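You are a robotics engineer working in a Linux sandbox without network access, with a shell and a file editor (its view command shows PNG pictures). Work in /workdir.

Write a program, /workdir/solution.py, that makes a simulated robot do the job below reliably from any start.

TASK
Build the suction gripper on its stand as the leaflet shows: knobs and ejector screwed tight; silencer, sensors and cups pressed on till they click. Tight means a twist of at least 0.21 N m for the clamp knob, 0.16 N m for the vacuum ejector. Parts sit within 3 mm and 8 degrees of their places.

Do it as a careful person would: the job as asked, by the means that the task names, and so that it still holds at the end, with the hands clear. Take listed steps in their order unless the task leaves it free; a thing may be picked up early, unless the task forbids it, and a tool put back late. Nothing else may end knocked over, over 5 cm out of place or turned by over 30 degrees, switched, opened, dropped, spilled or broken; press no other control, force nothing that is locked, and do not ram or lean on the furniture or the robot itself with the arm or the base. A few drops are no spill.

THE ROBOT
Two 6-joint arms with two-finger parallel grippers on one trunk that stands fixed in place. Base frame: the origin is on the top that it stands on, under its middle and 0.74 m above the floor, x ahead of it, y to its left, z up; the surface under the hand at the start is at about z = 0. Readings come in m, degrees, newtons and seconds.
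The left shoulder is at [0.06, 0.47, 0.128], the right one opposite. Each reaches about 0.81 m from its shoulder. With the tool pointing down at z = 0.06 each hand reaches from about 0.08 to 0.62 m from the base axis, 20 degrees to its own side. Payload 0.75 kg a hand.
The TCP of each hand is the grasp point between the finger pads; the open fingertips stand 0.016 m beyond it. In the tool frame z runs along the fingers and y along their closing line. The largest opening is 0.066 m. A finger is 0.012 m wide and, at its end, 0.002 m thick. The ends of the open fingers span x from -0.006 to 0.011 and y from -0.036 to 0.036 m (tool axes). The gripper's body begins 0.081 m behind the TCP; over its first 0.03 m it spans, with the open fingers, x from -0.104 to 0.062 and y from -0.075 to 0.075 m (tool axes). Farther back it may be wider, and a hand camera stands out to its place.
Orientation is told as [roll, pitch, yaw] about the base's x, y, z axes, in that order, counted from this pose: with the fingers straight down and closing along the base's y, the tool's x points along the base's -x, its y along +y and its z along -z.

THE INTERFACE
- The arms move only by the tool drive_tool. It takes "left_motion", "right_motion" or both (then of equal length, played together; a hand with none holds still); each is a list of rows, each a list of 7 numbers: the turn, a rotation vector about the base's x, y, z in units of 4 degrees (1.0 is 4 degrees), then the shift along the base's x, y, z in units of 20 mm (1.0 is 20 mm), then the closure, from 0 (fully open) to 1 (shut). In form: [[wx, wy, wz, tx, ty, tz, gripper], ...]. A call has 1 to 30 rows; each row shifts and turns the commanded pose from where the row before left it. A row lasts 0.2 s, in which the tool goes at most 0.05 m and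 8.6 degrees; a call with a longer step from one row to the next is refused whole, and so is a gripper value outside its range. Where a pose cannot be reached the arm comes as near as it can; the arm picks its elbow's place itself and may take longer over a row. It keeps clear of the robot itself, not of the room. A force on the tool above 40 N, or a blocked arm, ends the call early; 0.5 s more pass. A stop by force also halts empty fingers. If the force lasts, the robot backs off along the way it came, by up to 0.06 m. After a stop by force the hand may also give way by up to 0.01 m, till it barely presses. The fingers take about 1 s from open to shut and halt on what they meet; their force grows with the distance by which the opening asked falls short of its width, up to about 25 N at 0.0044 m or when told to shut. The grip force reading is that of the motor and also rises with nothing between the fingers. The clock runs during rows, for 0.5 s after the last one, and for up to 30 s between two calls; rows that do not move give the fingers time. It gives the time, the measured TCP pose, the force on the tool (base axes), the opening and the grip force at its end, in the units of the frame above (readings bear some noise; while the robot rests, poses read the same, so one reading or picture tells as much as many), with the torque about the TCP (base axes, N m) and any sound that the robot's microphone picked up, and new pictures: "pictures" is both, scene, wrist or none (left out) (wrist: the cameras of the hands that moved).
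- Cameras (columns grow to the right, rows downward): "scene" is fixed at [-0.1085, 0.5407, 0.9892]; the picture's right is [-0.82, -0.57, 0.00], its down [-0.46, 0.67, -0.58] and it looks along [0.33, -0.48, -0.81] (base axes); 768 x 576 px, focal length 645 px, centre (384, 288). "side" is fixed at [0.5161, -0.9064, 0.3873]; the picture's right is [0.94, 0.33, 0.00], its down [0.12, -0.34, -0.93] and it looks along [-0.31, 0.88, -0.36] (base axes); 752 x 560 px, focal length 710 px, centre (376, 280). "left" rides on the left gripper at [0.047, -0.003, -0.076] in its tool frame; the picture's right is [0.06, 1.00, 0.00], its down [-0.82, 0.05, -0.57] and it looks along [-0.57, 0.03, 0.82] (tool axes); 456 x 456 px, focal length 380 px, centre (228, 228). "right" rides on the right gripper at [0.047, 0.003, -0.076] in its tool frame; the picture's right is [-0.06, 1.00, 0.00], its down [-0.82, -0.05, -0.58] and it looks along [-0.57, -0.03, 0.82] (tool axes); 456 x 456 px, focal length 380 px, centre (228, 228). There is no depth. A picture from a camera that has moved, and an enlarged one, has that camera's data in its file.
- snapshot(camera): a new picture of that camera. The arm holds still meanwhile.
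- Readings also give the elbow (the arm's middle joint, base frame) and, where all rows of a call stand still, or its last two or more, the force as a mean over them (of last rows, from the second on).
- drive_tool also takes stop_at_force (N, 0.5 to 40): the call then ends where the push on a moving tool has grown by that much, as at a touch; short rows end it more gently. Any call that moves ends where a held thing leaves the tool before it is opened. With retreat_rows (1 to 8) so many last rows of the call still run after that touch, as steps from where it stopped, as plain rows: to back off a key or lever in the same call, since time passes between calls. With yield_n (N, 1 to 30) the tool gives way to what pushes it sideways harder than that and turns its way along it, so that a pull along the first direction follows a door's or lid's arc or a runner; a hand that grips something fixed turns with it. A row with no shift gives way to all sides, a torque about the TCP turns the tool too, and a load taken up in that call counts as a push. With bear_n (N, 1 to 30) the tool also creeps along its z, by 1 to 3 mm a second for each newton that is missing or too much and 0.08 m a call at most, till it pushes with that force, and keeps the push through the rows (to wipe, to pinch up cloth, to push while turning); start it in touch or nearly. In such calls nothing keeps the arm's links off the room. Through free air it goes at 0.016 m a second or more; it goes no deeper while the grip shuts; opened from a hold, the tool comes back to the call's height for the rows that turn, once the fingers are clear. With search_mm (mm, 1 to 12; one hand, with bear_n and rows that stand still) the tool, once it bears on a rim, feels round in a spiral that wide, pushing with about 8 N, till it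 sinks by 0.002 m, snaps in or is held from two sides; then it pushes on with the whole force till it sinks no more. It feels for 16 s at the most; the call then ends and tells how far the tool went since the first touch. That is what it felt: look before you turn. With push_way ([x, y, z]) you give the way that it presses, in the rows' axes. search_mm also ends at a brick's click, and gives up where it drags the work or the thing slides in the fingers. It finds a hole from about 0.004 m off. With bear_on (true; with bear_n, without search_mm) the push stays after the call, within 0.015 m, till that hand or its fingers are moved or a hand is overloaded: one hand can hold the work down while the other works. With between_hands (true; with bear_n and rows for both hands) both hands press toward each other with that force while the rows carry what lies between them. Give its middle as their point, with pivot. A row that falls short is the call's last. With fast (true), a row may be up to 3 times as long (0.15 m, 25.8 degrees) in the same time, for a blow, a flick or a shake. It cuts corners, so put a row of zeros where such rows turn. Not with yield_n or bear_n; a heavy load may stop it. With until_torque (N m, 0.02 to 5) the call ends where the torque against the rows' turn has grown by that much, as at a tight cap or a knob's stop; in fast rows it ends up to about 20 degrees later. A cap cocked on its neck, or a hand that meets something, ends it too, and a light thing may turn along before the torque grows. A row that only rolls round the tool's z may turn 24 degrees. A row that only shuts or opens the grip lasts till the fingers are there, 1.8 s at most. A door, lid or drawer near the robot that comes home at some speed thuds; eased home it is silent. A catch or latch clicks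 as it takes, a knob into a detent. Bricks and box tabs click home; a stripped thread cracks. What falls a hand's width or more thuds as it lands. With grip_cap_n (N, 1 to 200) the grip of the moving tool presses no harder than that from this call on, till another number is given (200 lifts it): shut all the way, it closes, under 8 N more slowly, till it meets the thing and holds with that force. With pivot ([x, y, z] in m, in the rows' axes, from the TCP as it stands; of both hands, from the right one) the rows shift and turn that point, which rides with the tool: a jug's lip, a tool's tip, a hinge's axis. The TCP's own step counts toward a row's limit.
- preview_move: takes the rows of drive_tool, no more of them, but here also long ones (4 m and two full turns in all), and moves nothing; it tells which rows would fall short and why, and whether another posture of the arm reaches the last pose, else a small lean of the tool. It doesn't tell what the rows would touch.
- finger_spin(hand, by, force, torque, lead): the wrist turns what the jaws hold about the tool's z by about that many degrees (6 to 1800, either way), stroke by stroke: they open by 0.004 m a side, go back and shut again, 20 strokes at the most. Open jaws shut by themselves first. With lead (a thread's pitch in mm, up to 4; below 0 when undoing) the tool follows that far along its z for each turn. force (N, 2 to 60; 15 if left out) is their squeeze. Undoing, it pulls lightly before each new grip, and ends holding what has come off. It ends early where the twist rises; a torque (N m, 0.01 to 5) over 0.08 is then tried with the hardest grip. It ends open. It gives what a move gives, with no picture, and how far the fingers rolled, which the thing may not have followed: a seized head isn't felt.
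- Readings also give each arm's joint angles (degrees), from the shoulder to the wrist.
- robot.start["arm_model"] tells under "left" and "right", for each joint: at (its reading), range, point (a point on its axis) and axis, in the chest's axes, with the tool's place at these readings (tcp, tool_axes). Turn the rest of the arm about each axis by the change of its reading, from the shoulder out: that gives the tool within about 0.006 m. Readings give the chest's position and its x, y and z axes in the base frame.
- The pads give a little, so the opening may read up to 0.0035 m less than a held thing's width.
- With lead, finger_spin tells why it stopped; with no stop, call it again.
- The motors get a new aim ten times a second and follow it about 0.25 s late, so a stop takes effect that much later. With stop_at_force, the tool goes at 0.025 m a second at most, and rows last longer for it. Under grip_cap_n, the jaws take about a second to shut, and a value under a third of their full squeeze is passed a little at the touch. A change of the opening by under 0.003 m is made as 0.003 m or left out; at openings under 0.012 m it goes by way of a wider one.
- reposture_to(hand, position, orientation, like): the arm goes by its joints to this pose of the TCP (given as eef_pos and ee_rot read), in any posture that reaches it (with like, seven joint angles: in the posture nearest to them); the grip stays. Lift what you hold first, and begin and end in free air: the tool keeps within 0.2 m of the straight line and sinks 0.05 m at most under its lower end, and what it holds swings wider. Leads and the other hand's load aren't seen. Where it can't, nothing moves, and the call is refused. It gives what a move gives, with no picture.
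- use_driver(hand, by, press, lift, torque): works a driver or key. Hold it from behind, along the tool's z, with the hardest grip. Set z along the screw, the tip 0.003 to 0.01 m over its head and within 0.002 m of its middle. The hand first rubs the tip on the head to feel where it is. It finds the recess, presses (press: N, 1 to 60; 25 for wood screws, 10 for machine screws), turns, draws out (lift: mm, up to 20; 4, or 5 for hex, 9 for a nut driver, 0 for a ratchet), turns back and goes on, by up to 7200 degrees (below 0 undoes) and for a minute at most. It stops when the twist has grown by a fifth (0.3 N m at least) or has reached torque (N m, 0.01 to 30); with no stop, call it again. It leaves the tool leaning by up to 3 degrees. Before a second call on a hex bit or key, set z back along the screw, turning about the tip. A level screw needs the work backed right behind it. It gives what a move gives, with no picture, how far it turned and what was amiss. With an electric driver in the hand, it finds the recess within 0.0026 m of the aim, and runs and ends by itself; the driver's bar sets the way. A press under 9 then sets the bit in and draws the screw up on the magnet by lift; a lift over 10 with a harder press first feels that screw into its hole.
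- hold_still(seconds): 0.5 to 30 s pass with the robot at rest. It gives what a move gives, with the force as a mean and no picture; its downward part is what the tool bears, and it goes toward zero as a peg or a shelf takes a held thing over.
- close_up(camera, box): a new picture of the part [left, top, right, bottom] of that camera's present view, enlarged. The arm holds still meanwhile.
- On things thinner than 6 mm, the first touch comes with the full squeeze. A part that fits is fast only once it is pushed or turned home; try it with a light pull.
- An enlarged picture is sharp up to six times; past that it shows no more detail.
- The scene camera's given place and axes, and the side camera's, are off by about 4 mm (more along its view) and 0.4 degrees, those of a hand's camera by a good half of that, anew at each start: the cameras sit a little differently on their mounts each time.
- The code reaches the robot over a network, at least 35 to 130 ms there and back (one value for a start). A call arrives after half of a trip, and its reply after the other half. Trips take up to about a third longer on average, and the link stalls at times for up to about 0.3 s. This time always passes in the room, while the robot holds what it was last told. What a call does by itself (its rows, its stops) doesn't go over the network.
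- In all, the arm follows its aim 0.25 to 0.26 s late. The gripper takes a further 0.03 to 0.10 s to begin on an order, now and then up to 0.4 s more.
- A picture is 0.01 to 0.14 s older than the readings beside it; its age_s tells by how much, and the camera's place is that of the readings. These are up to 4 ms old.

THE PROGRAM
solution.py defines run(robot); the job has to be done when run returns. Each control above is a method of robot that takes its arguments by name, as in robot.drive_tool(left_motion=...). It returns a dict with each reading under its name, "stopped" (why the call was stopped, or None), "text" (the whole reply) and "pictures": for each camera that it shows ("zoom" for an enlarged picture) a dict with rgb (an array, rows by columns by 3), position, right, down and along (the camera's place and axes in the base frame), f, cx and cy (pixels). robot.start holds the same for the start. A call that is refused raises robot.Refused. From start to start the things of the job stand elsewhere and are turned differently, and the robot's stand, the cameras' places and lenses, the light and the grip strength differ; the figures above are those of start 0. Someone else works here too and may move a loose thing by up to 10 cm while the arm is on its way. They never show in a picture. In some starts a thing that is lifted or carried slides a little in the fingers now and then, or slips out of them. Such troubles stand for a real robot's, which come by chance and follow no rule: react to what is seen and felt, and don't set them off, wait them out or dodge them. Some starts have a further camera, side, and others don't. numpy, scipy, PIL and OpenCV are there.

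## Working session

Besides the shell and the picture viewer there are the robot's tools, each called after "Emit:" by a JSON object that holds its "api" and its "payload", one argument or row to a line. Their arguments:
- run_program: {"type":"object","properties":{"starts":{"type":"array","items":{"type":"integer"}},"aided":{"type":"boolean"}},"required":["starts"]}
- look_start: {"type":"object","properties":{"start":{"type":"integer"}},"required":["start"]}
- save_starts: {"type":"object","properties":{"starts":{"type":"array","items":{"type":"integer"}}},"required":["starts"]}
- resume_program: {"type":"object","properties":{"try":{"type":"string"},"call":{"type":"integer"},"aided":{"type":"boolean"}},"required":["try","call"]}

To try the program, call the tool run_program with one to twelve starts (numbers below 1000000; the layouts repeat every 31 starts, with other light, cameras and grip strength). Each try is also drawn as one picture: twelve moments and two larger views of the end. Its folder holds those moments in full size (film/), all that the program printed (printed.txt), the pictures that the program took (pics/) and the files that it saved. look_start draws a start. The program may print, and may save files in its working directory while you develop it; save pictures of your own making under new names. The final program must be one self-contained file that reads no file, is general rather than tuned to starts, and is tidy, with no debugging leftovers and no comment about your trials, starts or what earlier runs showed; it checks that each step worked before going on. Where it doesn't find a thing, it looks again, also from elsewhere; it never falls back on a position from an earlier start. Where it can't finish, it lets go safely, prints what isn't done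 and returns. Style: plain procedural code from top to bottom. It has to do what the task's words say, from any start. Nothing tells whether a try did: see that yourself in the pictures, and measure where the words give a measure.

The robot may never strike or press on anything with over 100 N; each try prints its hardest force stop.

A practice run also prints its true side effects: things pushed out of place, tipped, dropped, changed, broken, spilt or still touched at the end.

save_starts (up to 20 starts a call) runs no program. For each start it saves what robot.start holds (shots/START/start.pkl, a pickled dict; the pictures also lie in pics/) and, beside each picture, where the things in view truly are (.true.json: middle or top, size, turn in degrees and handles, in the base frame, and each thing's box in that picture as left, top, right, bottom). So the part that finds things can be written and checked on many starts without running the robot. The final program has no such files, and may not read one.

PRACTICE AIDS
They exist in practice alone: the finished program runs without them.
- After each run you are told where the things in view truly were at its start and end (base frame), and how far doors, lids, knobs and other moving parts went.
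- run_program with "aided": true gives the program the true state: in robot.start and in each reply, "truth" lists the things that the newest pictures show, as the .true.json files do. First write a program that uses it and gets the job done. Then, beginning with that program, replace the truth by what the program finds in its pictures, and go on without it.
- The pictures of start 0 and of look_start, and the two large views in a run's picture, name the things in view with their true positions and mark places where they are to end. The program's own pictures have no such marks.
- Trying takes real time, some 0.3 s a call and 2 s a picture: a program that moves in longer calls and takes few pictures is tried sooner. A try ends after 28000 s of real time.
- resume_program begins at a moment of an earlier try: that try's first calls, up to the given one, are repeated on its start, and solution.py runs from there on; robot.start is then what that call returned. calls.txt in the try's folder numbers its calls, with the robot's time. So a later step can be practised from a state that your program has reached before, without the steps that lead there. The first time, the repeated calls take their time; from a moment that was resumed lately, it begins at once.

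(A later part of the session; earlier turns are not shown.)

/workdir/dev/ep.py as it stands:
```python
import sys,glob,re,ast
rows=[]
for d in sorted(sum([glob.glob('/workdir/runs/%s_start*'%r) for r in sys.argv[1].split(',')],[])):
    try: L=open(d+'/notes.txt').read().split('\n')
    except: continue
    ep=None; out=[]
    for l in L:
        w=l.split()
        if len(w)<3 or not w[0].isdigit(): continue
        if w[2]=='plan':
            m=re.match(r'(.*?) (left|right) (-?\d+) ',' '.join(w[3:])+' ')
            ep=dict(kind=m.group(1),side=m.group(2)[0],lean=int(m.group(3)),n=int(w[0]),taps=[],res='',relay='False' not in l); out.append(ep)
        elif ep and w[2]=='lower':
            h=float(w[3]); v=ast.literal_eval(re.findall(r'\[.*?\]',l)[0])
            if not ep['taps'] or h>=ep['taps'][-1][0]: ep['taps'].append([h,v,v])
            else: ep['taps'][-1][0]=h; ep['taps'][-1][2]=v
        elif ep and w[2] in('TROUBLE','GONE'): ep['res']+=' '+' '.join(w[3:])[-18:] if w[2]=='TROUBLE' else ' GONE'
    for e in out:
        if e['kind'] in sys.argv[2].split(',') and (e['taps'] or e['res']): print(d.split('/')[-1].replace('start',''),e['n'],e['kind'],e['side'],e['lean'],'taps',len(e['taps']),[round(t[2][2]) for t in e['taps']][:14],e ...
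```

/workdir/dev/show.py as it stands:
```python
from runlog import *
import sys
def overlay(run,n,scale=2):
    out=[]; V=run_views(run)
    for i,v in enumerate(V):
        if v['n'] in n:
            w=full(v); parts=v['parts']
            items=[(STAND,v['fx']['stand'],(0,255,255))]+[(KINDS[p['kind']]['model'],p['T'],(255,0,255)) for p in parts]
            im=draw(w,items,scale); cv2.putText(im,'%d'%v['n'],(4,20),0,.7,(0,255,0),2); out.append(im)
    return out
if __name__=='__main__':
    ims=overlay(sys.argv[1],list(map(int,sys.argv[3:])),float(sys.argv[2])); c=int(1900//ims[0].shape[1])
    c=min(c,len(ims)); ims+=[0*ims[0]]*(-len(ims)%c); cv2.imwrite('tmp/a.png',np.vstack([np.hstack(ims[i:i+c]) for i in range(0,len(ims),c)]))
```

```bash
cd /workdir && python3 dev/ep.py 020 spring; python3 dev/ep.py 020 cup;  python3 dev/ep.py 020 "spine,cross arm,knob,ejector" | awk '{print}' | cut -c1-70 | awk '{n=0; for(i=1;i<=NF;i++) if($i=="taps") n=$(i+1); c[$3]=c[$3]" "n} END{for(k in c) print k, c[k]}'
```

```text
020_31 495 spring l 0 taps 1 [3] 
020_31 523 spring r -20 taps 8 [28, 28, 35, 35, 28, 27, 33, 14] 
020_31 618 spring r 0 taps 1 [3] 
020_31 701 spring r 90 taps 0 []  d not be picked up
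020_31 705 spring r -90 taps 0 []  cannot be set down
020_31 738 spring r 45 taps 1 [3] 
020_33 1304 spring r -20 taps 0 []   right in the hand
020_33 1323 spring l 0 taps 1 [3] 
020_33 1352 spring r -20 taps 11 [28, 27, 28, 28, 28, 28, 27, 28, 28, 35, 28]  not go on its seat
020_36 624 spring r -20 taps 12 [27, 29, 37, 37, 37, 36, 21, 37, 37, 36, 36, 27]  not go on its seat
020_36 732 spring l 0 taps 10 [27, 27, 27, 28, 35, 20, 34, 24, 25, 35]  not go on its seat
020_36 844 spring l 0 taps 9 [27, 35, 28, 35, 26, 36, 28, 35, 36]  not go on its seat
020_36 946 spring l 0 taps 9 [36, 28, 29, 28, 28, 28, 35, 28, 18] 
020_36 1028 spring r 0 taps 2 [29, 3] 
020_36 1060 spring r 0 taps 1 [3] 
020_36 1090 spring r 0 taps 1 [3] 
020_38 575 spring l 0 taps 1 [3] 
020_38 604 spring l -20 taps 10 [36, 21, 34, 33, 26, 33, 25, 25, 25, 15] 
020_38 713 spring r 0 taps 1 [4] 
020_38 743 spring r 0 taps 3 [30, 28, 19] 
020_39 606 spring r -20 taps 3 [28, 27, 19] 
020_39 647 spring r -20 taps 11 [28, 27, 35, 28, 28, 34, 28, 35, 26, 26, 4]  not go on its seat
020_39 768 spring l 0 taps 1 [2] 
020_39 798 spring r 0 taps 1 [3] 
020_39 829 spring r 0 taps 1 [19] 
020_42 599 spring l 0 taps 1 [17] 
020_42 626 spring l -20 taps 2 [19, 18] 
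020_42 662 spring r 0 taps 1 [3] 
020_42 690 spring r 0 taps 1 [3] 
020_55 626 spring l -35 taps 5 [27, 27, 34, 33, 19] 
020_55 686 spring r -35 taps 4 [27, 26, 27, 11] 
020_55 738 spring r 0 taps 2 [26, 4] 
020_55 774 spring r 52 taps 2 [29, 4] 
020_31 766 cup r -30 taps 12 [6, 7, 5, 7, 7, 7, 7, 6, 7, 7, 7, 7]  not go on its seat
020_31 891 cup r -60 taps 12 [8, 8, 8, 10, 8, 8, 7, 8, 8, 8, 7, 8]  not go on its seat
020_31 1011 cup l -60 taps 12 [7, 7, 6, 6, 7, 7, 6, 6, 7, 6, 7, 6]  not go on its seat
020_31 1144 cup l 0 taps 0 []  d not be picked up
020_31 1168 cup r 30 taps 0 []  d not be picked up
020_31 1194 cup l 0 taps 0 []  d not be picked up
020_31 1215 cup l 0 taps 0 []  d not be picked up
020_31 1234 cup l 0 taps 0 []  d not be picked up
020_36 1117 cup r -15 taps 5 [6, 7, 7, 6, -1] 
020_36 1182 cup r -15 taps 2 [7, 1] 
020_36 1274 cup r 0 taps 0 []  d not be picked up
020_36 1294 cup r 15 taps 0 []  d not be picked up
020_36 1314 cup r 15 taps 0 []  d not be picked up
020_36 1332 cup r 0 taps 0 []  d not be picked up
020_36 1350 cup r 0 taps 0 []  d not be picked up
020_36 1368 cup r 0 taps 0 []  d not be picked up
020_36 1386 cup r 0 taps 0 []  d not be picked up
020_38 791 cup r 45 taps 1 [2] 
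020_38 833 cup r -30 taps 4 [7, 7, 6, 0] 
020_38 892 cup r -15 taps 2 [6, 1] 
020_38 961 cup r -140 taps 0 []  ed out of the hand
020_38 973 cup r 125 taps 0 []  ed out of the hand
020_38 986 cup r -140 taps 0 []  ed out of the hand
020_38 996 cup r 125 taps 0 []  ed out of the hand
020_38 1006 cup r -140 taps 0 []  ed out of the hand
020_38 1016 cup r 125 taps 0 []  ed out of the hand
020_39 866 cup l -30 taps 3 [6, 6, 1] 
020_39 920 cup r -15 taps 4 [7, 4, 6, 4] 
020_39 993 cup r -15 taps 2 [6, 0] 
020_39 1086 cup r 0 taps 0 []  d not be picked up
020_39 1104 cup r 0 taps 0 []  d not be picked up
020_39 1122 cup r 0 taps 0 []  d not be picked up
020_39 1140 cup r 0 taps 0 []  d not be picked up
020_39 1158 cup r 0 taps 0 []  d not be picked up
020_39 1176 cup r 0 taps 0 []  d not be picked up
020_42 720 cup l -15 taps 2 [6, 1] 
020_42 763 cup l -30 taps 6 [7, 7, 7, 7, 5, 2]  GONE
020_42 843 cup l -60 taps 3 [7, 7, 0] 
020_42 921 cup r 0 taps 0 []  d not be picked up
020_42 939 cup r 0 taps 0 []  d not be picked up
020_42 957 cup r 0 taps 0 []  d not be picked up
020_42 995 cup r -140 taps 0 []  d not be picked up
020_42 1080 cup r 0 taps 0 []  d not be picked up
020_42 1148 cup r 0 taps 0 []  d not be picked up
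020_42 1181 cup l 0 taps 0 []  d not be picked up
020_42 1211 cup l 0 taps 0 []  d not be picked up
020_55 811 cup r 45 taps 12 [7, 7, 7, 7, 7, 7, 7, 7, 8, 7, 6, 7]  not go on its seat
020_55 918 cup r -45 taps 3 [7, 6, 1] 
020_55 973 cup l 45 taps 5 [7, 8, 6, 7, 1] 
020_55 1044 cup r -15 taps 1 [3] 
020_55 1088 cup r -140 taps 0 []  ed out of the hand
020_55 1097 cup r -140 taps 0 []  ed out of the hand
020_55 1108 cup r -140 taps 0 []  ed out of the hand
020_55 1117 cup r -140 taps 0 []  ed out of the hand
020_55 1129 cup r -140 taps 0 []  ed out of the hand
cross  2 1 1 1 1 2 1 0 0 1 1 1 1 1 1 1 1 2 1 1 0 1 2
ejector  1 1 1 1 1 2 1 1 1 1
spine  1 1 4 1 1 1 1 3 3 0 0 0 0 0 0 0 1
knob  1 1 1 1 1 1 1 2 1 1 2 1 1 1 1 1 1 1 0 1 1
```

```bash
cd /workdir && p(){ awk -v a=$2 -v b=$3 '$1>=a && $1<=b' runs/020_start$1/notes.txt | grep -v -E "checkpoint" | cut -c1-150; echo; }; p 32 467 497; p 34 589 615; p 43 502 530
```

```text
 467  783.8 measure silencer 0.88 0.75 [-0.24, 0.21, 0.56] [0.04, -0.02, 0.0]
 467  783.8 === STEP 7 sensor cpu 41.1 MB 123
 467  783.8 plan sensor right 45 0.005 2.94 False
 469  788.9 examine sensor [188.13, -117.25, 8.02] 90.052 merit 0.915 agree 0.898 moved [-0.53, -0.12, 0.59]
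 470  790.7 closer 0.83 [0.27, 0.36, -0.28] (np.float64(1.0), np.float64(0.5))
 473  793.6 grasp miss [0.0, 0.05, -0.91] [0.9, -2.6, 0.9]
 474  794.7 gripped 14.9 28.2 [0.17, -0.63, 0.08]
 475  796.1 feel sensor agree 0.839 shift [-0.05, -0.14, -0.2] turn [0.06, -0.02, 0.04]
 477  802.8 feel sensor agree 0.944 shift [0.16, -0.13, -0.31] turn [0.04, 0.24, 0.02]
 477  802.8 seat 0.772 46 [-1.7, -0.08, -0.06] [-0.0, -0.04, 0.35]
 480  805.4 feel sensor agree 0.893 shift [-0.25, -0.03, 0.33] turn [-0.01, -0.04, -0.02]
 480  805.4 seat 0.986 17 [0.22, -0.0, 0.0] [-0.0, -0.0, 0.33]
 481  806.3 at 4.0 [0.12, -1.93, 11.99] 0.472
 482  807.1 at 2.8 [1.64, -0.74, 12.36] 0.329
 483  807.8 at 2.0 [0.82, -0.07, 12.45] 0.184
 484  808.5 at 1.5 [-0.19, 0.71, 12.15] 0.197
 485  809.5 lower 8.0 [0.02, 0.83, 10.07] [1.0, 1.2, 3.0]
 486  810.4 lower 4.5 [0.34, 0.19, 4.06] [1.0, 0.0, 3.2]
 487  811.4 lower 0.0 [0.19, 0.23, 1.08] [0.1, 0.3, 3.6]
 489  811.4 feel sensor agree 0.459 shift [2.45, -0.02, 1.44] turn [0.12, 15.05, 0.07]
 489  811.4 seat 0.424 113 [-0.09, -0.01, -0.12] [0.01, -0.01, 0.88]
 489  811.4 seen 0 13.885 3.362 14.952
 492  813.9 feel sensor agree 0.465 shift [0.07, 0.03, -0.69] turn [0.07, -0.14, 0.05]
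 492  813.9 seat 0.671 123 [0.36, 0.2, -0.09] [-0.08, -0.05, 0.95]
 493  815.0 at 4.0 [0.25, 0.27, 16.46] 0.013
 494  815.7 at 2.8 [0.74, 1.14, 15.09] 0.265
 495  816.5 at 2.0 [0.77, 0.68, 13.79] 0.119
 496  817.2 at 1.5 [0.7, -0.53, 12.09] 0.138
 497  818.2 lower 8.0 [1.64, 0.61, 11.37] [-1.0, 0.8, 8.4]

 589  962.5 plan sensor right 45 0.005 3.04 False
 592  972.1 examine sensor [147.51, -20.02, 8.09] 90.163 merit 0.911 agree 0.873 moved [0.33, -0.33, 0.42]
 593  974.2 closer 0.818 [-0.62, 0.78, -0.05] (np.float64(1.0), np.float64(1.0))
 596  977.5 grasp miss [0.19, 0.25, -0.07] [-1.4, -4.6, 3.0]
 597  978.7 gripped 14.7 32.6 [-0.1, -0.36, 0.34]
 598  980.1 feel sensor agree 0.778 shift [0.35, 0.12, 0.19] turn [-0.31, -0.06, -0.3]
 600  986.4 feel sensor agree 0.921 shift [0.17, 0.13, -0.52] turn [-0.21, 0.13, -0.2]
 600  986.4 seat 0.748 52 [-0.12, -0.08, -0.04] [0.0, -0.02, -0.29]
 603  989.3 feel sensor agree 0.922 shift [-0.01, 0.14, -0.02] turn [-0.17, -0.04, -0.15]
 603  989.3 seat 0.918 16 [-0.04, 0.0, -0.0] [-0.0, -0.01, 0.06]
 604  990.4 at 4.0 [-0.18, -0.42, 14.54] 0.069
 605  991.6 lower 8.0 [-0.67, -0.59, 7.85] [0.9, 2.0, 1.6]
 606  992.7 lower 4.5 [-0.6, -0.3, 3.49] [-0.5, -3.0, 0.8]
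 607  993.7 lower 0.0 [-0.09, -0.15, 1.4] [-0.7, -2.4, 2.7]
 609  993.7 feel sensor agree 0.444 shift [2.39, 0.35, 2.37] turn [-0.76, 15.94, -0.41]
 609  993.7 seat 0.39 95 [-0.05, 0.57, 0.02] [-0.04, -0.01, 0.15]
 609  993.7 seen 0 14.559 3.181 15.9
 612  996.8 feel sensor agree 0.414 shift [-0.11, 0.3, 0.13] turn [-0.75, -0.05, -0.27]
 612  996.8 seat 0.703 101 [-0.05, -0.01, 0.06] [-0.05, -0.04, 0.35]
 613  998.1 at 4.0 [0.9, -0.07, 14.36] 0.17
 614  999.0 at 2.8 [0.05, -1.32, 10.64] 0.373
 615  999.8 lower 8.0 [-0.33, -0.56, 10.67] [-1.8, -5.4, 0.6]

 502  848.2 measure silencer 0.892 0.806 [0.81, 0.34, 0.5] [-0.03, 0.03, -0.0]
 502  848.2 === STEP 7 sensor cpu 48.904 MB 123
 502  848.2 plan sensor right 45 0.005 2.86 False
 504  853.1 examine sensor [486.3, -318.37, 7.97] 90.139 merit 0.9 agree 0.836 moved [-0.99, 0.66, 0.59]
 505  855.0 closer 0.775 [0.09, 0.8, -0.12] (np.float64(1.0), np.float64(0.39285714285714285))
 508  857.9 grasp miss [0.14, 0.52, -0.03] [1.4, 0.5, 1.0]
 509  859.1 gripped 14.7 30.5 [0.24, 0.4, 0.05]
 510  860.5 feel sensor agree 0.827 shift [-0.36, -0.08, -0.14] turn [-0.26, 0.0, -0.27]
 513  870.9 feel sensor agree 0.941 shift [0.43, -0.06, -0.76] turn [-0.23, 0.28, -0.23]
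 513  870.9 seat 0.77 56 [0.16, 0.42, -0.05] [-0.0, -0.04, -0.16]
 516  873.8 feel sensor agree 0.909 shift [-0.01, -0.04, -0.0] turn [-0.23, 0.01, -0.23]
 516  873.8 seat 0.983 17 [-0.21, 0.0, -0.0] [-0.0, -0.01, 0.09]
 517  874.8 at 4.0 [-0.18, 0.28, 15.84] 0.226
 518  875.5 at 2.8 [0.34, -0.77, 13.16] 0.122
 519  876.3 at 2.0 [0.29, -1.14, 11.14] 0.148
 520  877.3 lower 8.0 [-0.72, -0.71, 8.24] [-1.2, -3.3, 0.3]
 521  878.3 lower 4.5 [-0.17, 0.1, 5.54] [-1.7, -0.6, 3.5]
 522  879.2 lower 0.0 [-0.05, 0.12, 1.15] [-1.8, -1.4, 4.8]
 524  879.2 feel sensor agree 0.74 shift [2.44, -0.17, 2.05] turn [0.27, 16.05, 0.15]
 524  879.2 seat 0.436 88 [-0.01, 0.24, -0.01] [-0.01, -0.01, 0.2]
 524  879.2 seen 0 14.699 3.134 16.109
 527  882.2 feel sensor agree 0.429 shift [-0.18, 0.25, 0.73] turn [-0.62, 0.49, -0.23]
 527  882.2 seat 0.723 101 [0.11, 0.23, -0.08] [-0.06, -0.07, 0.1]
 528  883.4 at 4.0 [1.46, -0.34, 15.86] 0.514
 529  884.1 at 2.8 [-0.6, 0.13, 14.45] 0.146
 530  884.9 at 2.0 [-0.52, -0.56, 11.41] 0.49
```

```bash
cd /workdir && python3 dev/show.py runs/020_start32 1 479 480 488 489 491 492 499 500 2>&1 | tail -3
```

```text
(no output)
```

View /workdir/tmp/a.png

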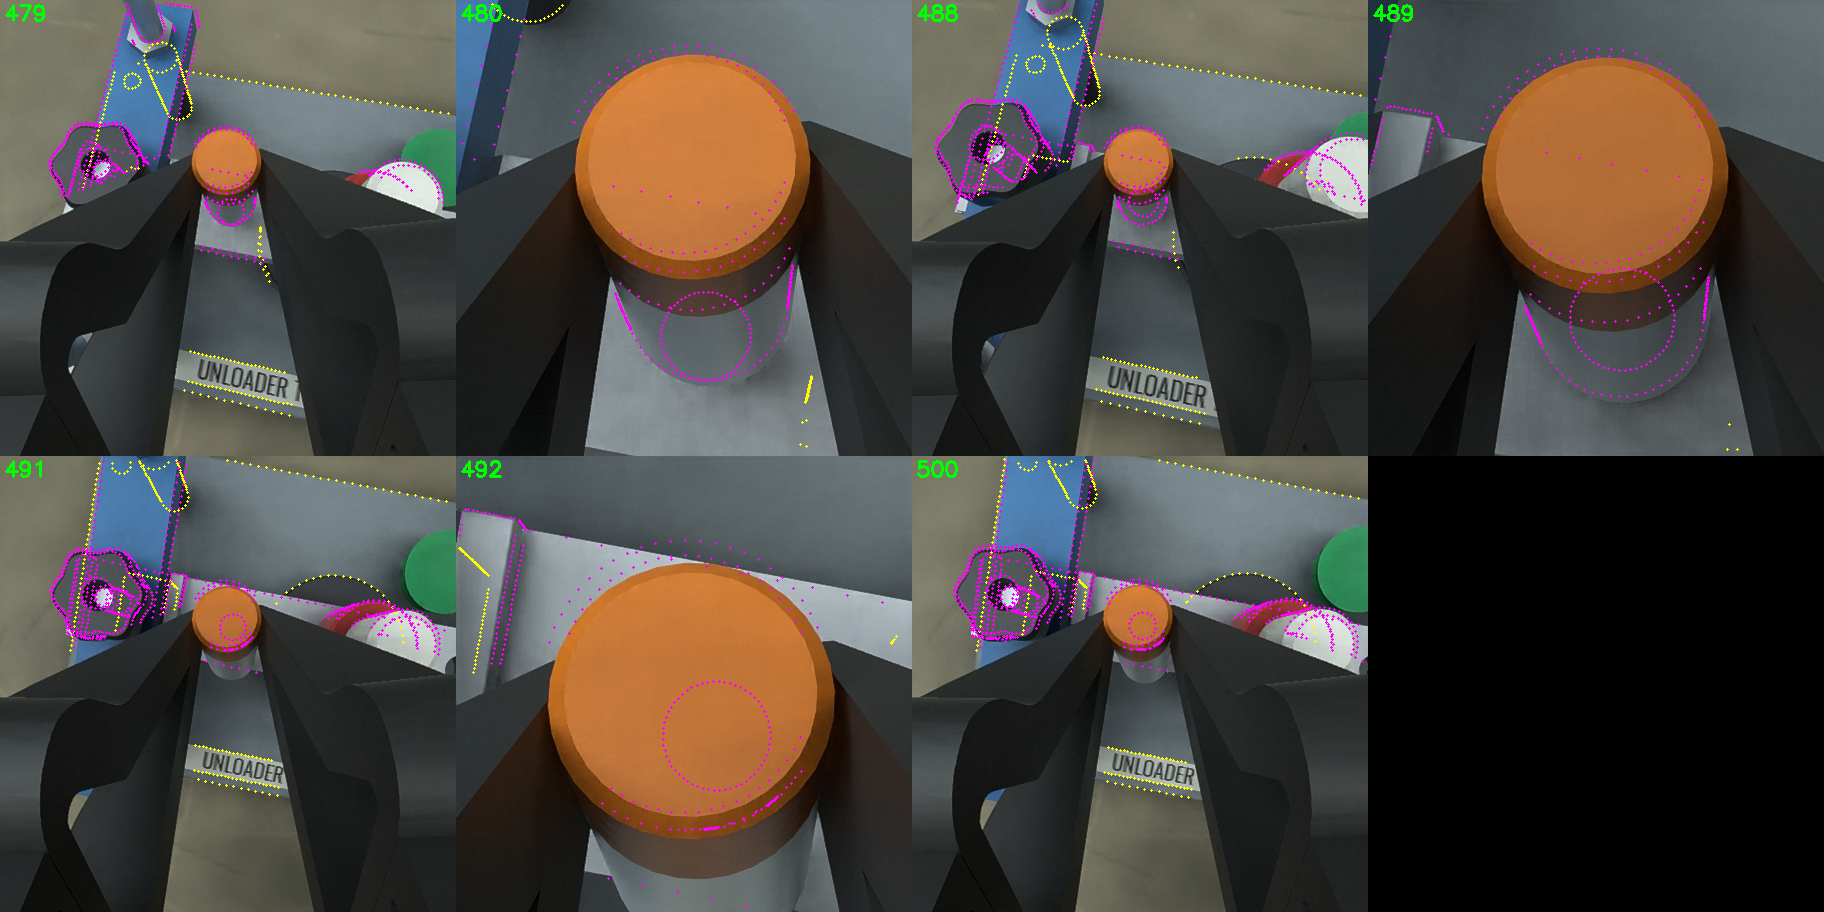

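```bash
cd /workdir && p(){ awk -v a=$2 -v b=$3 '$1>=a && $1<=b' runs/020_start$1/notes.txt | grep -E " (lower|feel|seat|seen|plan) " | awk '/feel/{f=$0; sub(/.*agree/,"",f); next} /seat/{s=$0; sub(/.*seat/,"",s); sub(/\] .*/,"]",s); printf "\n%s F%s S%s ", $1,f,s; next} {x=$0; sub(/^ *[0-9]+ +[0-9.]+ /,"",x); sub(/\] \[.*, /,"] ",x); printf " | %s", x}' | sed 's/lower //g; s/shift //; s/turn //' | cut -c1-260; echo; }; p 36 415 545; p 33 845 956; p 32 550 657
```

```text
 | plan sensor right -52 0.005 2.95 False
430 F 0.665 [0.6, -0.1, -0.05] [-0.17, -0.71, 0.23] S 0.111 6 [0.28, -0.04, 0.04] 
433 F 0.921 [-0.51, 0.03, -0.01] [-0.26, 0.39, 0.33] S 0.869 193 [-0.7, 0.01, -0.11]  | 8.0 [-0.64, 0.17, 9.92] 4.4] | 4.5 [0.56, 0.9, 9.97] 7.8]
440 F 0.939 [-0.1, -0.03, 0.03] [0.14, 1.65, -0.19] S 0.859 193 [0.03, -0.27, 0.05]  | 8.0 [0.01, 1.39, 10.11] 2.7] | 4.5 [0.2, 1.48, 9.93] 7.5]
449 F 0.936 [0.04, 0.0, -0.08] [0.09, -0.08, -0.12] S 0.861 195 [0.05, -0.28, 0.1]  | 8.0 [0.55, -1.44, 10.66] 0.6] | 4.5 [1.05, -0.25, 10.79] 6.3]
458 F 0.927 [-0.02, 0.01, 0.04] [0.1, 0.05, -0.14] S 0.921 163 [-0.11, 0.18, 0.11]  | 8.0 [1.38, 0.56, 10.8] 1.8] | 4.5 [1.52, 1.33, 10.64] 7.8]
467 F 0.923 [-0.05, 0.01, -0.09] [0.09, -0.04, -0.13] S 0.861 197 [0.16, -0.14, 0.35]  | 8.0 [0.85, 0.61, 10.43] 3.5] | 4.5 [0.59, 1.26, 9.88] 7.6]
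476 F 0.943 [0.04, -0.02, 0.05] [0.14, 0.19, -0.18] S 0.87 197 [-0.28, 0.01, 0.17]  | 8.0 [0.25, 1.75, 10.56] 1.2] | 4.5 [0.44, 2.04, 10.44] 7.7]
485 F 0.939 [0.0, -0.04, 0.01] [0.12, 0.01, -0.16] S 0.847 195 [-0.16, 0.05, 0.2]  | 8.0 [0.09, 1.44, 10.12] 2.5] | 4.5 [0.14, 1.96, 9.76] 8.2]
494 F 0.945 [0.07, 0.03, -0.14] [0.18, 0.22, -0.26] S 0.884 191 [0.37, -0.09, 0.2]  | 8.0 [-0.32, 0.13, 9.58] 4.0] | 4.5 [0.24, 0.33, 9.54] 7.2]
503 F 0.945 [-0.01, 0.01, -0.01] [0.25, 0.78, -0.35] S 0.884 192 [-0.22, -0.07, 0.12]  | 8.0 [0.43, 0.61, 10.9] 5.9] | 4.5 [0.5, 0.88, 10.72] 10.7]
512 F 0.943 [-0.03, 0.01, 0.05] [0.16, -0.05, -0.22] S 0.877 213 [-0.51, -0.06, 0.32]  | 8.0 [-0.05, 0.17, 8.57] 1.0] | 4.5 [0.15, 0.52, 5.48] 1.8] | 0.0 [0.14, 0.35, 0.72] 2.7]
521 F 0.713 [0.03, 0.01, -0.07] [0.14, 0.05, -0.2] S 0.827 289 [-0.06, 0.01, 0.2]  | seen 9 0.929 0.869 0.183 | plan sensor right 90 0.005 10.92 [0.437, -0.137, 0.008] | plan sensor right -60 0.004 12.88 [0.437, -0.137, 0.008] | plan sensor right 90 0.005 10.0

 | plan sensor right -60 0.005 4.43 False
857 F 0.756 [0.43, -0.1, -0.92] [-0.05, -1.39, 0.13] S 0 0 [-0.0, 0.0, 0.0] 
860 F 0.79 [-0.05, -0.11, 0.2] [-0.05, 0.22, 0.1] S 0.949 46 [-0.35, -0.12, -0.01]  | 8.0 [-0.55, -0.08, 10.24] 7.2] | 4.5 [-0.54, 0.35, 10.35] 13.4]
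866 F 0.804 [-0.08, -0.11, -0.02] [-0.03, 0.15, 0.08] S 0.961 51 [-0.05, -0.05, -0.09]  | 8.0 [0.35, 0.4, 10.49] 5.0] | 4.5 [0.35, 0.4, 10.4] 11.3]
875 F 0.797 [-0.02, -0.13, 0.02] [-0.03, -0.05, 0.08] S 0.921 67 [-0.33, 0.09, -0.03]  | 8.0 [-0.03, 1.04, 10.3] 5.8] | 4.5 [-0.02, 1.04, 10.3] 8.3]
883 F 0.783 [0.03, -0.15, -0.05] [-0.1, 0.01, 0.21] S 0.974 28 [-0.12, -0.22, 0.0]  | 8.0 [1.1, 0.16, 11.04] 5.4] | 4.5 [1.31, 0.78, 11.01] 11.8]
892 F 0.801 [-0.03, -0.16, 0.04] [-0.08, 0.0, 0.16] S 0.948 51 [0.25, 0.08, -0.17]  | 8.0 [0.69, 1.17, 11.92] 1.7] | 4.5 [-0.08, 0.61, 9.75] 6.1]
900 F 0.796 [-0.05, -0.15, -0.01] [-0.03, -0.05, 0.08] S 0.949 47 [-0.3, -0.24, 0.0]  | 8.0 [0.29, -0.08, 11.0] 3.5] | 4.5 [0.39, 0.58, 10.58] 11.2]
909 F 0.799 [0.05, -0.14, 0.06] [-0.02, 0.2, 0.06] S 0.934 61 [-0.03, 0.39, -0.11]  | 8.0 [1.06, 0.53, 12.39] 0.9]
915 F 0.8 [0.01, -0.15, -0.03] [-0.03, -0.17, 0.09] S 0.965 42 [0.11, -0.15, -0.08]  | 8.0 [0.16, 0.3, 12.14] 2.2]
922 F 0.802 [0.02, -0.15, -0.05] [-0.04, -0.04, 0.1] S 0.973 33 [0.18, -0.11, -0.08]  | 8.0 [-0.12, -0.03, 11.13] 7.1] | 4.5 [0.08, 0.23, 11.13] 11.7]
931 F 0.792 [-0.06, -0.15, 0.15] [0.02, 0.22, -0.0] S 0.931 68 [0.03, -0.04, -0.15]  | 8.0 [0.6, 1.03, 10.82] 0.2] | 4.5 [0.61, 0.96, 10.42] 5.3]
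940 F 0.793 [0.04, -0.15, -0.08] [-0.04, -0.19, 0.11] S 0.962 34 [-0.31, 0.07, 0.02]  | 8.0 [0.2, 0.72, 10.48] 7.4] | 4.5 [0.2, 0.83, 10.47] 12.9]
949 F 0.808 [-0.07, -0.15, 0.14] [-0.0, 0.21, 0.05] S 0.939 63 [0.02, -0.01, -0.11]  | 8.0 [0.25, 0.44, 11.25] 3.3] | 4.5 [0.36, 0.58, 10.93] 11.2]

 | plan sensor right 60 0.005 3.48 False
562 F 0.719 [-0.34, -0.16, -0.05] [-0.13, 0.08, -0.26] S 0.375 70 [-0.07, -0.34, -0.03] 
565 F 0.793 [0.5, -0.14, -0.33] [-0.13, -0.05, -0.25] S 0.385 81 [0.13, 0.25, 0.06]  | 8.0 [1.41, -1.0, 9.75] 19.8]
573 F 0.209 [-0.03, -0.23, 0.65] [0.12, -6.67, 0.22] S 0.413 33 [0.21, -0.19, -0.0]  | 8.0 [0.47, -0.29, 9.81] 10.1]
578 F 0.159 [0.61, -0.03, -0.73] [-0.22, 0.2, -0.38] S 0.687 17 [-0.09, 0.0, -0.0]  | 8.0 [-2.1, 2.79, 9.49] 5.9] | 4.5 [-2.45, 5.44, 9.09] 7.4]
584 F 0.128 [0.41, -0.11, -0.29] [-0.05, 0.47, -0.1] S 0.384 47 [0.27, 0.92, 0.02]  | 8.0 [0.34, 0.18, 9.8] 1.8] | 4.5 [0.42, 1.8, 9.87] 6.2]
591 F 0.165 [1.77, -0.32, -0.13] [0.21, 9.53, 0.22] S 0.413 45 [0.0, -0.18, 0.01]  | 8.0 [-1.51, -0.22, 9.69] 1.8] | 4.5 [-0.63, 3.06, 9.95] 5.4]
600 F 0.272 [5.23, -0.14, -0.95] [0.22, 5.19, 0.29] S 0.423 47 [0.05, -0.55, -0.0]  | 8.0 [0.66, 0.71, 9.7] 4.6] | 4.5 [0.01, 2.76, 9.86] 6.1]
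609 F 0.245 [3.39, -0.16, 0.33] [0.24, 6.39, 0.3] S 0.388 50 [0.12, -0.44, 0.0]  | 8.0 [-0.43, 1.19, 9.95] 2.9] | 4.5 [-0.74, 3.0, 9.9] 6.6]
618 F 0.116 [0.54, -0.07, -0.45] [-0.09, 0.07, -0.17] S 0.479 43 [0.3, 0.08, 0.01]  | 8.0 [0.58, 1.45, 10.01] 2.5] | 4.5 [0.68, 3.25, 9.68] 6.4]
626 F 0.112 [0.24, -0.0, 0.04] [-0.12, -1.27, -0.21] S 0.42 48 [0.06, -0.34, 0.01]  | 8.0 [0.78, -0.11, 9.9] 4.1] | 4.5 [1.0, 1.76, 9.9] 6.8]
634 F 0.257 [4.82, -0.19, -0.08] [0.27, 4.94, 0.37] S 0.426 49 [0.24, -0.1, 0.01]  | 8.0 [0.25, -0.51, 9.94] 2.4] | 4.5 [-0.15, 1.74, 9.78] 7.3]
642 F 0.278 [5.32, -0.11, -0.8] [0.22, 5.15, 0.3] S 0.443 38 [0.3, -0.15, 0.0]  | 8.0 [1.13, 1.24, 9.82] 2.4] | 4.5 [1.2, 1.61, 9.76] 6.9]
650 F 0.277 [5.22, -0.07, -0.97] [0.23, 5.14, 0.32] S 0.423 54 [0.29, -0.0, 0.0]  | 8.0 [-0.62, 0.56, 10.05] 3.1] | 4.5 [-0.67, 2.18, 9.84] 6.4]
```

```bash
cd /workdir && cat > dev/p.sh <<'E'
#!/bin/bash
awk -v a=$2 -v b=$3 '$1>=a && $1<=b' /workdir/runs/$1/notes.txt | grep -E " (lower|feel|seat|seen|plan|TROUBLE|GONE|wiggle)" | awk '/feel/{f=$0; sub(/.*agree/,"",f); next} /seat/&&!/TROUBLE/{s=$0; sub(/.*seat/,"",s); sub(/\] .*/,"]",s); printf "\n%s F%s S%s ", $1,f,s; next} {x=$0; sub(/^ *[0-9]+ +[0-9.]+ /,"",x); sub(/\] \[.*, /,"] ",x); printf " | %s", x}' | sed -E 's/lower //g; s/shift //; s/turn //; s/, / /g; s/([0-9]\.[0-9])[0-9]+/\1/g' | cut -c1-220; echo
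E
bash dev/p.sh 020_start31 766 875; bash dev/p.sh 020_start55 811 911; bash dev/p.sh 020_start36 624 725;  bash dev/p.sh 020_start36 732 840
```

```text
 | plan cup right -30 0.0 2.1 False
781 F 0.2 [-0.0 -0.9 0.0] [0.8 0.8 -0.8] S 0.7 106 [-0.8 -0.1 0.0] 
784 F 0.2 [-0.1 -0.9 -0.5] [1.1 3.7 -1.0] S 0.7 89 [-0.2 -0.0 0.0]  | 5.0 [0.9 -0.4 6.2] 2.6] | 1.5 [1.7 1.0 5.6] 6.3]
792 F 0.2 [-0.1 -0.6 0.3] [2.0 2.1 -1.4] S 0.7 97 [-0.1 -0.0 -0.0]  | 5.0 [-1.4 1.1 7.0] 3.0] | 1.5 [-1.2 1.1 7.0] 3.5]
799 F 0.1 [-0.3 -0.3 0.8] [0.3 2.1 -0.3] S 0.7 129 [0.3 -0.4 0.0]  | 5.0 [0.3 0.9 6.9] 1.7] | 1.5 [1.9 2.1 5.4] 9.3]
808 F 0.1 [-0.3 0.0 0.7] [0.6 4.7 -0.4] S 0.7 111 [-0.0 -0.0 0.0]  | 5.0 [0.2 0.1 7.0] 2.8] | 1.5 [1.8 2.6 6.8] 7.8]
815 F 0.2 [0.1 -0.4 -0.0] [1.1 9.0 -1.1] S 0.7 115 [-0.1 -0.2 0.0]  | 5.0 [-0.4 0.9 7.0] 2.4] | 1.5 [0.4 2.5 6.6] 10.3]
824 F 0.2 [0.5 -0.9 -0.6] [1.2 13.0 -1.4] S 0.7 120 [-0.2 0.0 0.0]  | 5.0 [-0.0 1.0 6.9] 4.5] | 1.5 [0.1 1.0 6.8] 5.4]
831 F 0.2 [0.4 -0.9 -0.6] [1.2 13.0 -1.4] S 0.7 106 [0.1 -0.2 0.0]  | 5.0 [1.0 0.6 8.5] 1.4] | 1.5 [1.3 0.8 7.0] 3.1]
840 F 0.3 [0.8 -1.1 -1.0] [0.5 15.2 -0.9] S 0.7 142 [-0.1 -0.0 0.1]  | 5.0 [-0.8 2.8 6.5] 4.1] | 1.5 [-0.6 3.4 6.2] 5.4]
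847 F 0.2 [0.4 -0.9 -0.4] [1.1 15.6 -1.4] S 0.6 90 [-0.0 0.0 0.0]  | 5.0 [0.7 0.4 7.0] 3.2] | 1.5 [0.9 0.5 6.9] 4.4]
854 F 0.2 [0.6 -0.9 -0.8] [1.2 15.7 -1.5] S 0.7 127 [0.1 0.0 0.0]  | 5.0 [0.4 0.6 6.9] 7.3] | 1.5 [0.6 0.9 7.0] 5.2]
861 F 0.2 [0.5 -0.9 -0.5] [1.0 16.3 -1.3] S 0.7 125 [-0.1 -0.3 0.0]  | 5.0 [0.0 0.0 7.2] 4.9] | 1.5 [1.3 2.4 6.5] 10.8]
869 F 0.2 [0.1 -1.0 1.5] [0.5 14.0 -0.9] S 0.7 82 [0.0 -0.1 0.0]  | 5.0 [0.7 0.3 8.8] 1.6] | 1.5 [0.7 0.3 6.9] 3.0] | TROUBLE the cup does not go on its seat

 | plan cup right 45 0.0 2.5 False
823 F 0.2 [-0.0 0.0 -0.5] [0.0 -2.2 0.0] S 0.7 51 [0.0 0.2 -0.0] 
826 F 0.2 [-0.0 -0.0 -0.5] [-0.0 -2.4 -0.0] S 0.8 55 [0.0 0.0 -0.0]  | 5.0 [1.0 0.0 7.2] 3.1] | 1.5 [1.1 0.0 7.3] 3.5]
833 F 0.2 [-0.0 -0.0 -0.5] [-0.1 -2.0 -0.0] S 0.7 61 [-0.0 -0.1 -0.0]  | 5.0 [0.2 -0.0 7.4] 1.3] | 1.5 [1.2 1.0 7.0] 7.3]
840 F 0.2 [-0.6 0.0 0.6] [0.1 -2.7 0.1] S 0.7 50 [0.0 0.0 -0.0]  | 5.0 [-0.5 -0.6 7.1] 3.2] | 1.5 [1.6 1.6 6.5] 8.1]
848 F 0.3 [-1.4 -0.1 2.0] [0.2 -3.1 0.2] S 0.7 49 [-0.0 -0.1 -0.0]  | 5.0 [0.4 0.3 7.3] 0.4] | 1.5 [0.8 0.9 7.0] 6.0]
854 F 0.3 [-1.3 -0.1 1.9] [-0.1 -3.5 -0.0] S 0.7 51 [-0.0 -0.0 -0.0]  | 5.0 [-0.7 0.2 7.2] 4.9] | 1.5 [0.0 1.7 6.9] 5.4]
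861 F 0.2 [0.5 0.0 0.2] [0.1 -2.1 0.1] S 0.7 50 [-0.0 -0.2 -0.0]  | 5.0 [-0.0 -0.2 8.4] 2.0] | 1.5 [1.1 1.3 6.9] 7.3]
868 F 0.2 [-1.3 0.0 0.3] [0.0 -2.9 0.0] S 0.7 50 [-0.0 -0.0 -0.0]  | 5.0 [1.5 -0.6 7.7] 0.7] | 1.5 [2.5 0.9 7.1] 5.0]
874 F 0.2 [-1.2 -0.0 0.3] [-0.0 -2.9 -0.0] S 0.7 50 [0.0 0.2 -0.0]  | 5.0 [-0.3 1.4 6.8] 4.9] | 1.5 [-0.0 1.8 6.7] 6.6]
883 F 0.2 [0.4 -0.0 0.2] [-0.0 -2.4 -0.0] S 0.8 48 [-0.0 -0.1 -0.0]  | 5.0 [1.1 -0.3 8.3] 0.1] | 1.5 [1.2 -0.6 8.0] 1.6]
890 F 0.2 [-1.1 0.1 0.9] [0.1 -6.0 0.0] S 0.7 57 [0.0 0.0 -0.0]  | 5.0 [0.0 0.1 7.5] 2.4] | 1.5 [0.9 1.4 7.2] 6.4]
897 F 0.2 [0.4 0.0 0.2] [-0.1 -2.4 -0.1] S 0.8 46 [-0.0 -0.1 -0.0]  | 5.0 [-0.2 0.2 7.0] 3.6] | 1.5 [0.0 1.5 6.3] 4.7]
906 F 0.2 [0.3 -0.0 0.3] [-0.1 -2.5 -0.1] S 0.8 51 [0.0 0.1 -0.0]  | 5.0 [0.2 0.3 7.3] 1.0] | 1.5 [0.5 0.1 7.1] 2.7] | TROUBLE the cup does not go on its seat

 | plan spring right -20 0.0 1.7 False
637 F 0.7 [0.3 0.0 -0.6] [0.2 -0.2 -0.0] S 0.8 297 [0.5 -1.0 -0.4] 
640 F 0.7 [-0.2 0.1 0.2] [0.2 -0.2 -0.0] S 0.8 320 [-0.1 0.2 -0.3]  | 32.0 [-0.8 -0.3 27.9] 2.9] | 21.7 [-0.4 0.0 27.4] 6.6]
649 F 0.6 [0.9 0.2 -1.2] [0.5 2.1 -0.1] S 0.8 308 [0.3 0.3 -0.3]  | 28.5 [-0.6 -0.9 31.3] 2.4] | 21.7 [-1.0 -1.2 28.5] 6.0]
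655 F 0.6 [0.2 0.2 -0.2] [0.5 1.0 -0.1] S 0.8 302 [0.2 0.0 -0.3]  | 32.0 [-0.2 -0.0 37.4] 6.3]
660 F 0.6 [-0.0 0.2 0.3] [0.5 0.5 -0.1] S 0.8 317 [-0.2 -0.2 -0.4]  | 32.0 [-0.7 0.5 36.8] 4.4]
668 F 0.6 [0.0 0.1 -0.1] [0.6 -0.0 -0.1] S 0.8 343 [0.1 0.1 -0.4]  | 32.0 [0.5 0.3 36.6] 7.9]
674 F 0.6 [0.1 0.2 -0.0] [0.6 0.5 -0.1] S 0.8 344 [0.1 -0.0 -0.4]  | 32.0 [0.1 0.4 36.4] 10.6]
680 F 0.6 [-0.0 0.0 0.4] [-0.3 4.5 0.2] S 0.8 314 [-0.2 -0.0 -0.4]  | 32.0 [-0.9 -1.1 30.2] 2.8] | 28.5 [-0.9 -0.8 30.1] 1.7] | 21.7 [-0.5 -0.6 25.1] 8.8] | 15.0 [-0.4 -0.2 21.1] 16.8]
688 F 0.6 [0.9 0.1 -0.9] [0.3 6.0 -0.1] S 0.8 219 [0.3 0.0 -0.7]  | seen 6 3.8 22.3 5.7
691 F 0.6 [0.1 0.1 -0.2] [0.4 -1.1 -0.1] S 0.8 304 [-0.1 -0.3 -0.1]  | 32.0 [1.6 2.7 36.5] 6.1]
698 F 0.6 [-0.0 0.1 0.0] [0.2 0.0 -0.0] S 0.8 310 [0.1 0.1 -0.2]  | 32.0 [1.3 1.1 36.6] 6.9]
705 F 0.6 [-0.0 0.1 -0.0] [0.3 -0.0 -0.1] S 0.8 313 [0.0 -0.1 -0.3]  | 32.0 [0.5 0.2 36.1] -1.9]
712 F 0.6 [0.0 0.1 -0.1] [0.2 0.2 -0.1] S 0.8 314 [0.3 0.2 -0.2]  | 32.0 [0.6 1.3 36.1] 11.0]
720 F 0.6 [0.0 0.1 0.0] [0.2 1.3 -0.0] S 0.8 305 [-0.0 -0.1 -0.4]  | 32.0 [-1.8 -0.3 32.0] -0.4] | 28.5 [-1.7 -0.4 31.3] 1.7] | 21.7 [-1.2 -0.4 26.9] 9.5] | TROUBLE the spring does not go on its seat

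 | plan spring left 0 0.0 1.1 False
743 F 0.6 [0.3 -0.0 -0.6] [-0.0 -0.4 -0.0] S 0.7 383 [-0.7 1.1 -0.3] 
746 F 0.6 [0.1 -0.0 -0.3] [-0.0 -0.0 -0.0] S 0.7 211 [0.1 -0.0 -0.3]  | 32.0 [-0.1 -0.1 31.0] 2.0] | 28.5 [-0.3 -0.2 29.3] 1.4] | 21.7 [0.2 -0.8 26.9] 7.0]
754 F 0.6 [0.4 -0.0 -0.2] [-0.3 7.2 0.0] S 0.5 184 [0.0 0.3 -0.1] 
756 F 0.6 [-0.2 -0.1 -0.0] [-0.2 0.0 0.0] S 0.7 360 [0.2 0.0 -0.3] 
759 F 0.6 [-0.0 -0.0 0.1] [-0.2 -0.0 0.0] S 0.8 288 [0.2 0.0 -0.4]  | 32.0 [-0.4 0.0 33.5] 1.5] | 28.5 [-0.9 0.0 28.2] 3.5] | 21.7 [-0.7 -0.7 27.3] 9.1]
769 F 0.6 [0.3 -0.1 -0.2] [-0.0 4.5 -0.0] S 0.8 250 [-0.1 0.1 -0.5]  | 32.0 [-0.6 0.6 31.7] 0.8] | 28.5 [-0.5 0.3 31.3] 0.0] | 21.7 [0.3 -0.7 27.2] 11.0]
776 F 0.6 [0.2 -0.1 -0.1] [-0.1 4.2 0.0] S 0.7 301 [0.8 -0.5 -0.3]  | 32.0 [0.2 1.4 32.1] 0.4] | 28.5 [0.1 -0.2 29.2] 0.8] | 21.7 [0.4 -0.2 27.6] 8.9]
783 F 0.6 [0.0 -0.0 0.1] [-0.0 1.0 -0.0] S 0.7 324 [0.3 0.0 -0.3]  | 32.0 [0.8 0.0 35.4] 8.0] | 28.5 [0.5 -0.1 35.1] 8.6]
792 F 0.6 [-0.0 -0.0 -0.0] [0.0 0.1 -0.0] S 0.7 299 [0.0 -0.3 -0.4]  | 32.0 [-0.3 -0.1 35.0] 5.1] | 28.5 [0.2 0.1 26.7] 2.2] | 21.7 [-0.3 0.7 22.0] 4.2] | 15.0 [0.4 -0.2 19.9] 13.4]
801 F 0.5 [0.8 -0.1 -1.0] [-0.1 7.4 0.0] S 0.7 186 [1.0 -1.1 -0.6]  | seen 6 3.0 21.2 7.2
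804 F 0.6 [0.7 -0.1 -2.0] [0.7 -8.1 -0.2] S 0.7 330 [-1.3 1.6 -0.3] 
806 F 0.6 [-0.1 -0.0 0.3] [1.1 0.1 -0.3] S 0.7 319 [-0.2 0.2 -0.2] 
809 F 0.5 [-0.0 -0.0 0.1] [0.7 0.0 -0.2] S 0.7 304 [0.1 0.0 -0.3]  | 32.0 [-0.1 -0.4 35.4] 7.1] | 28.5 [0.1 -1.3 34.2] 10.7]
815 F 0.5 [0.3 -0.1 -0.0] [0.1 2.9 -0.1] S 0.7 310 [-0.1 -0.2 -0.4]  | 28.5 [0.5 0.5 28.5] 2.0] | 21.7 [0.6 0.5 24.2] 5.2] | 15.0 [0.7 0.4 23.5] 9.2]
822 F 0.5 [0.1 -0.0 -0.4] [0.4 -0.7 -0.1] S 0.7 334 [0.9 0.0 -0.4]  | 32.0 [-1.1 0.0 31.3] 2.7] | 28.5 [-1.8 -0.5 28.0] 2.2] | 21.7 [-1.3 -0.8 24.6] 11.1]
832 F 0.5 [-0.0 -0.1 -0.1] [0.4 -0.2 -0.2] S 0.7 329 [-0.2 -0.1 -0.3]  | 32.0 [0.6 -0.4 34.8] 9.2] | TROUBLE the spring does not go on its seat
```

```bash
cd /workdir && cat dev/show.py; python3 dev/show.py runs/020_start31 1 778 779 783 784 791 792 868 869; cp tmp/a.png tmp/b.png;  python3 dev/show.py runs/020_start36 1 639 640 659 660 745 746 782 783
```

```text
from runlog import *
import sys
def overlay(run,n,scale=2):
    out=[]; V=run_views(run)
    for i,v in enumerate(V):
        if v['n'] in n:
            w=full(v); parts=v['parts']
            items=[(STAND,v['fx']['stand'],(0,255,255))]+[(KINDS[p['kind']]['model'],p['T'],(255,0,255)) for p in parts]
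            im=draw(w,items,scale); cv2.putText(im,'%d'%v['n'],(4,20),0,.7,(0,255,0),2); out.append(im)
    return out
if __name__=='__main__':
    ims=overlay(sys.argv[1],list(map(int,sys.argv[3:])),float(sys.argv[2])); c=int(1900//ims[0].shape[1])
    c=min(c,len(ims)); ims+=[0*ims[0]]*(-len(ims)%c); cv2.imwrite('tmp/a.png',np.vstack([np.hstack(ims[i:i+c]) for i in range(0,len(ims),c)]))
```

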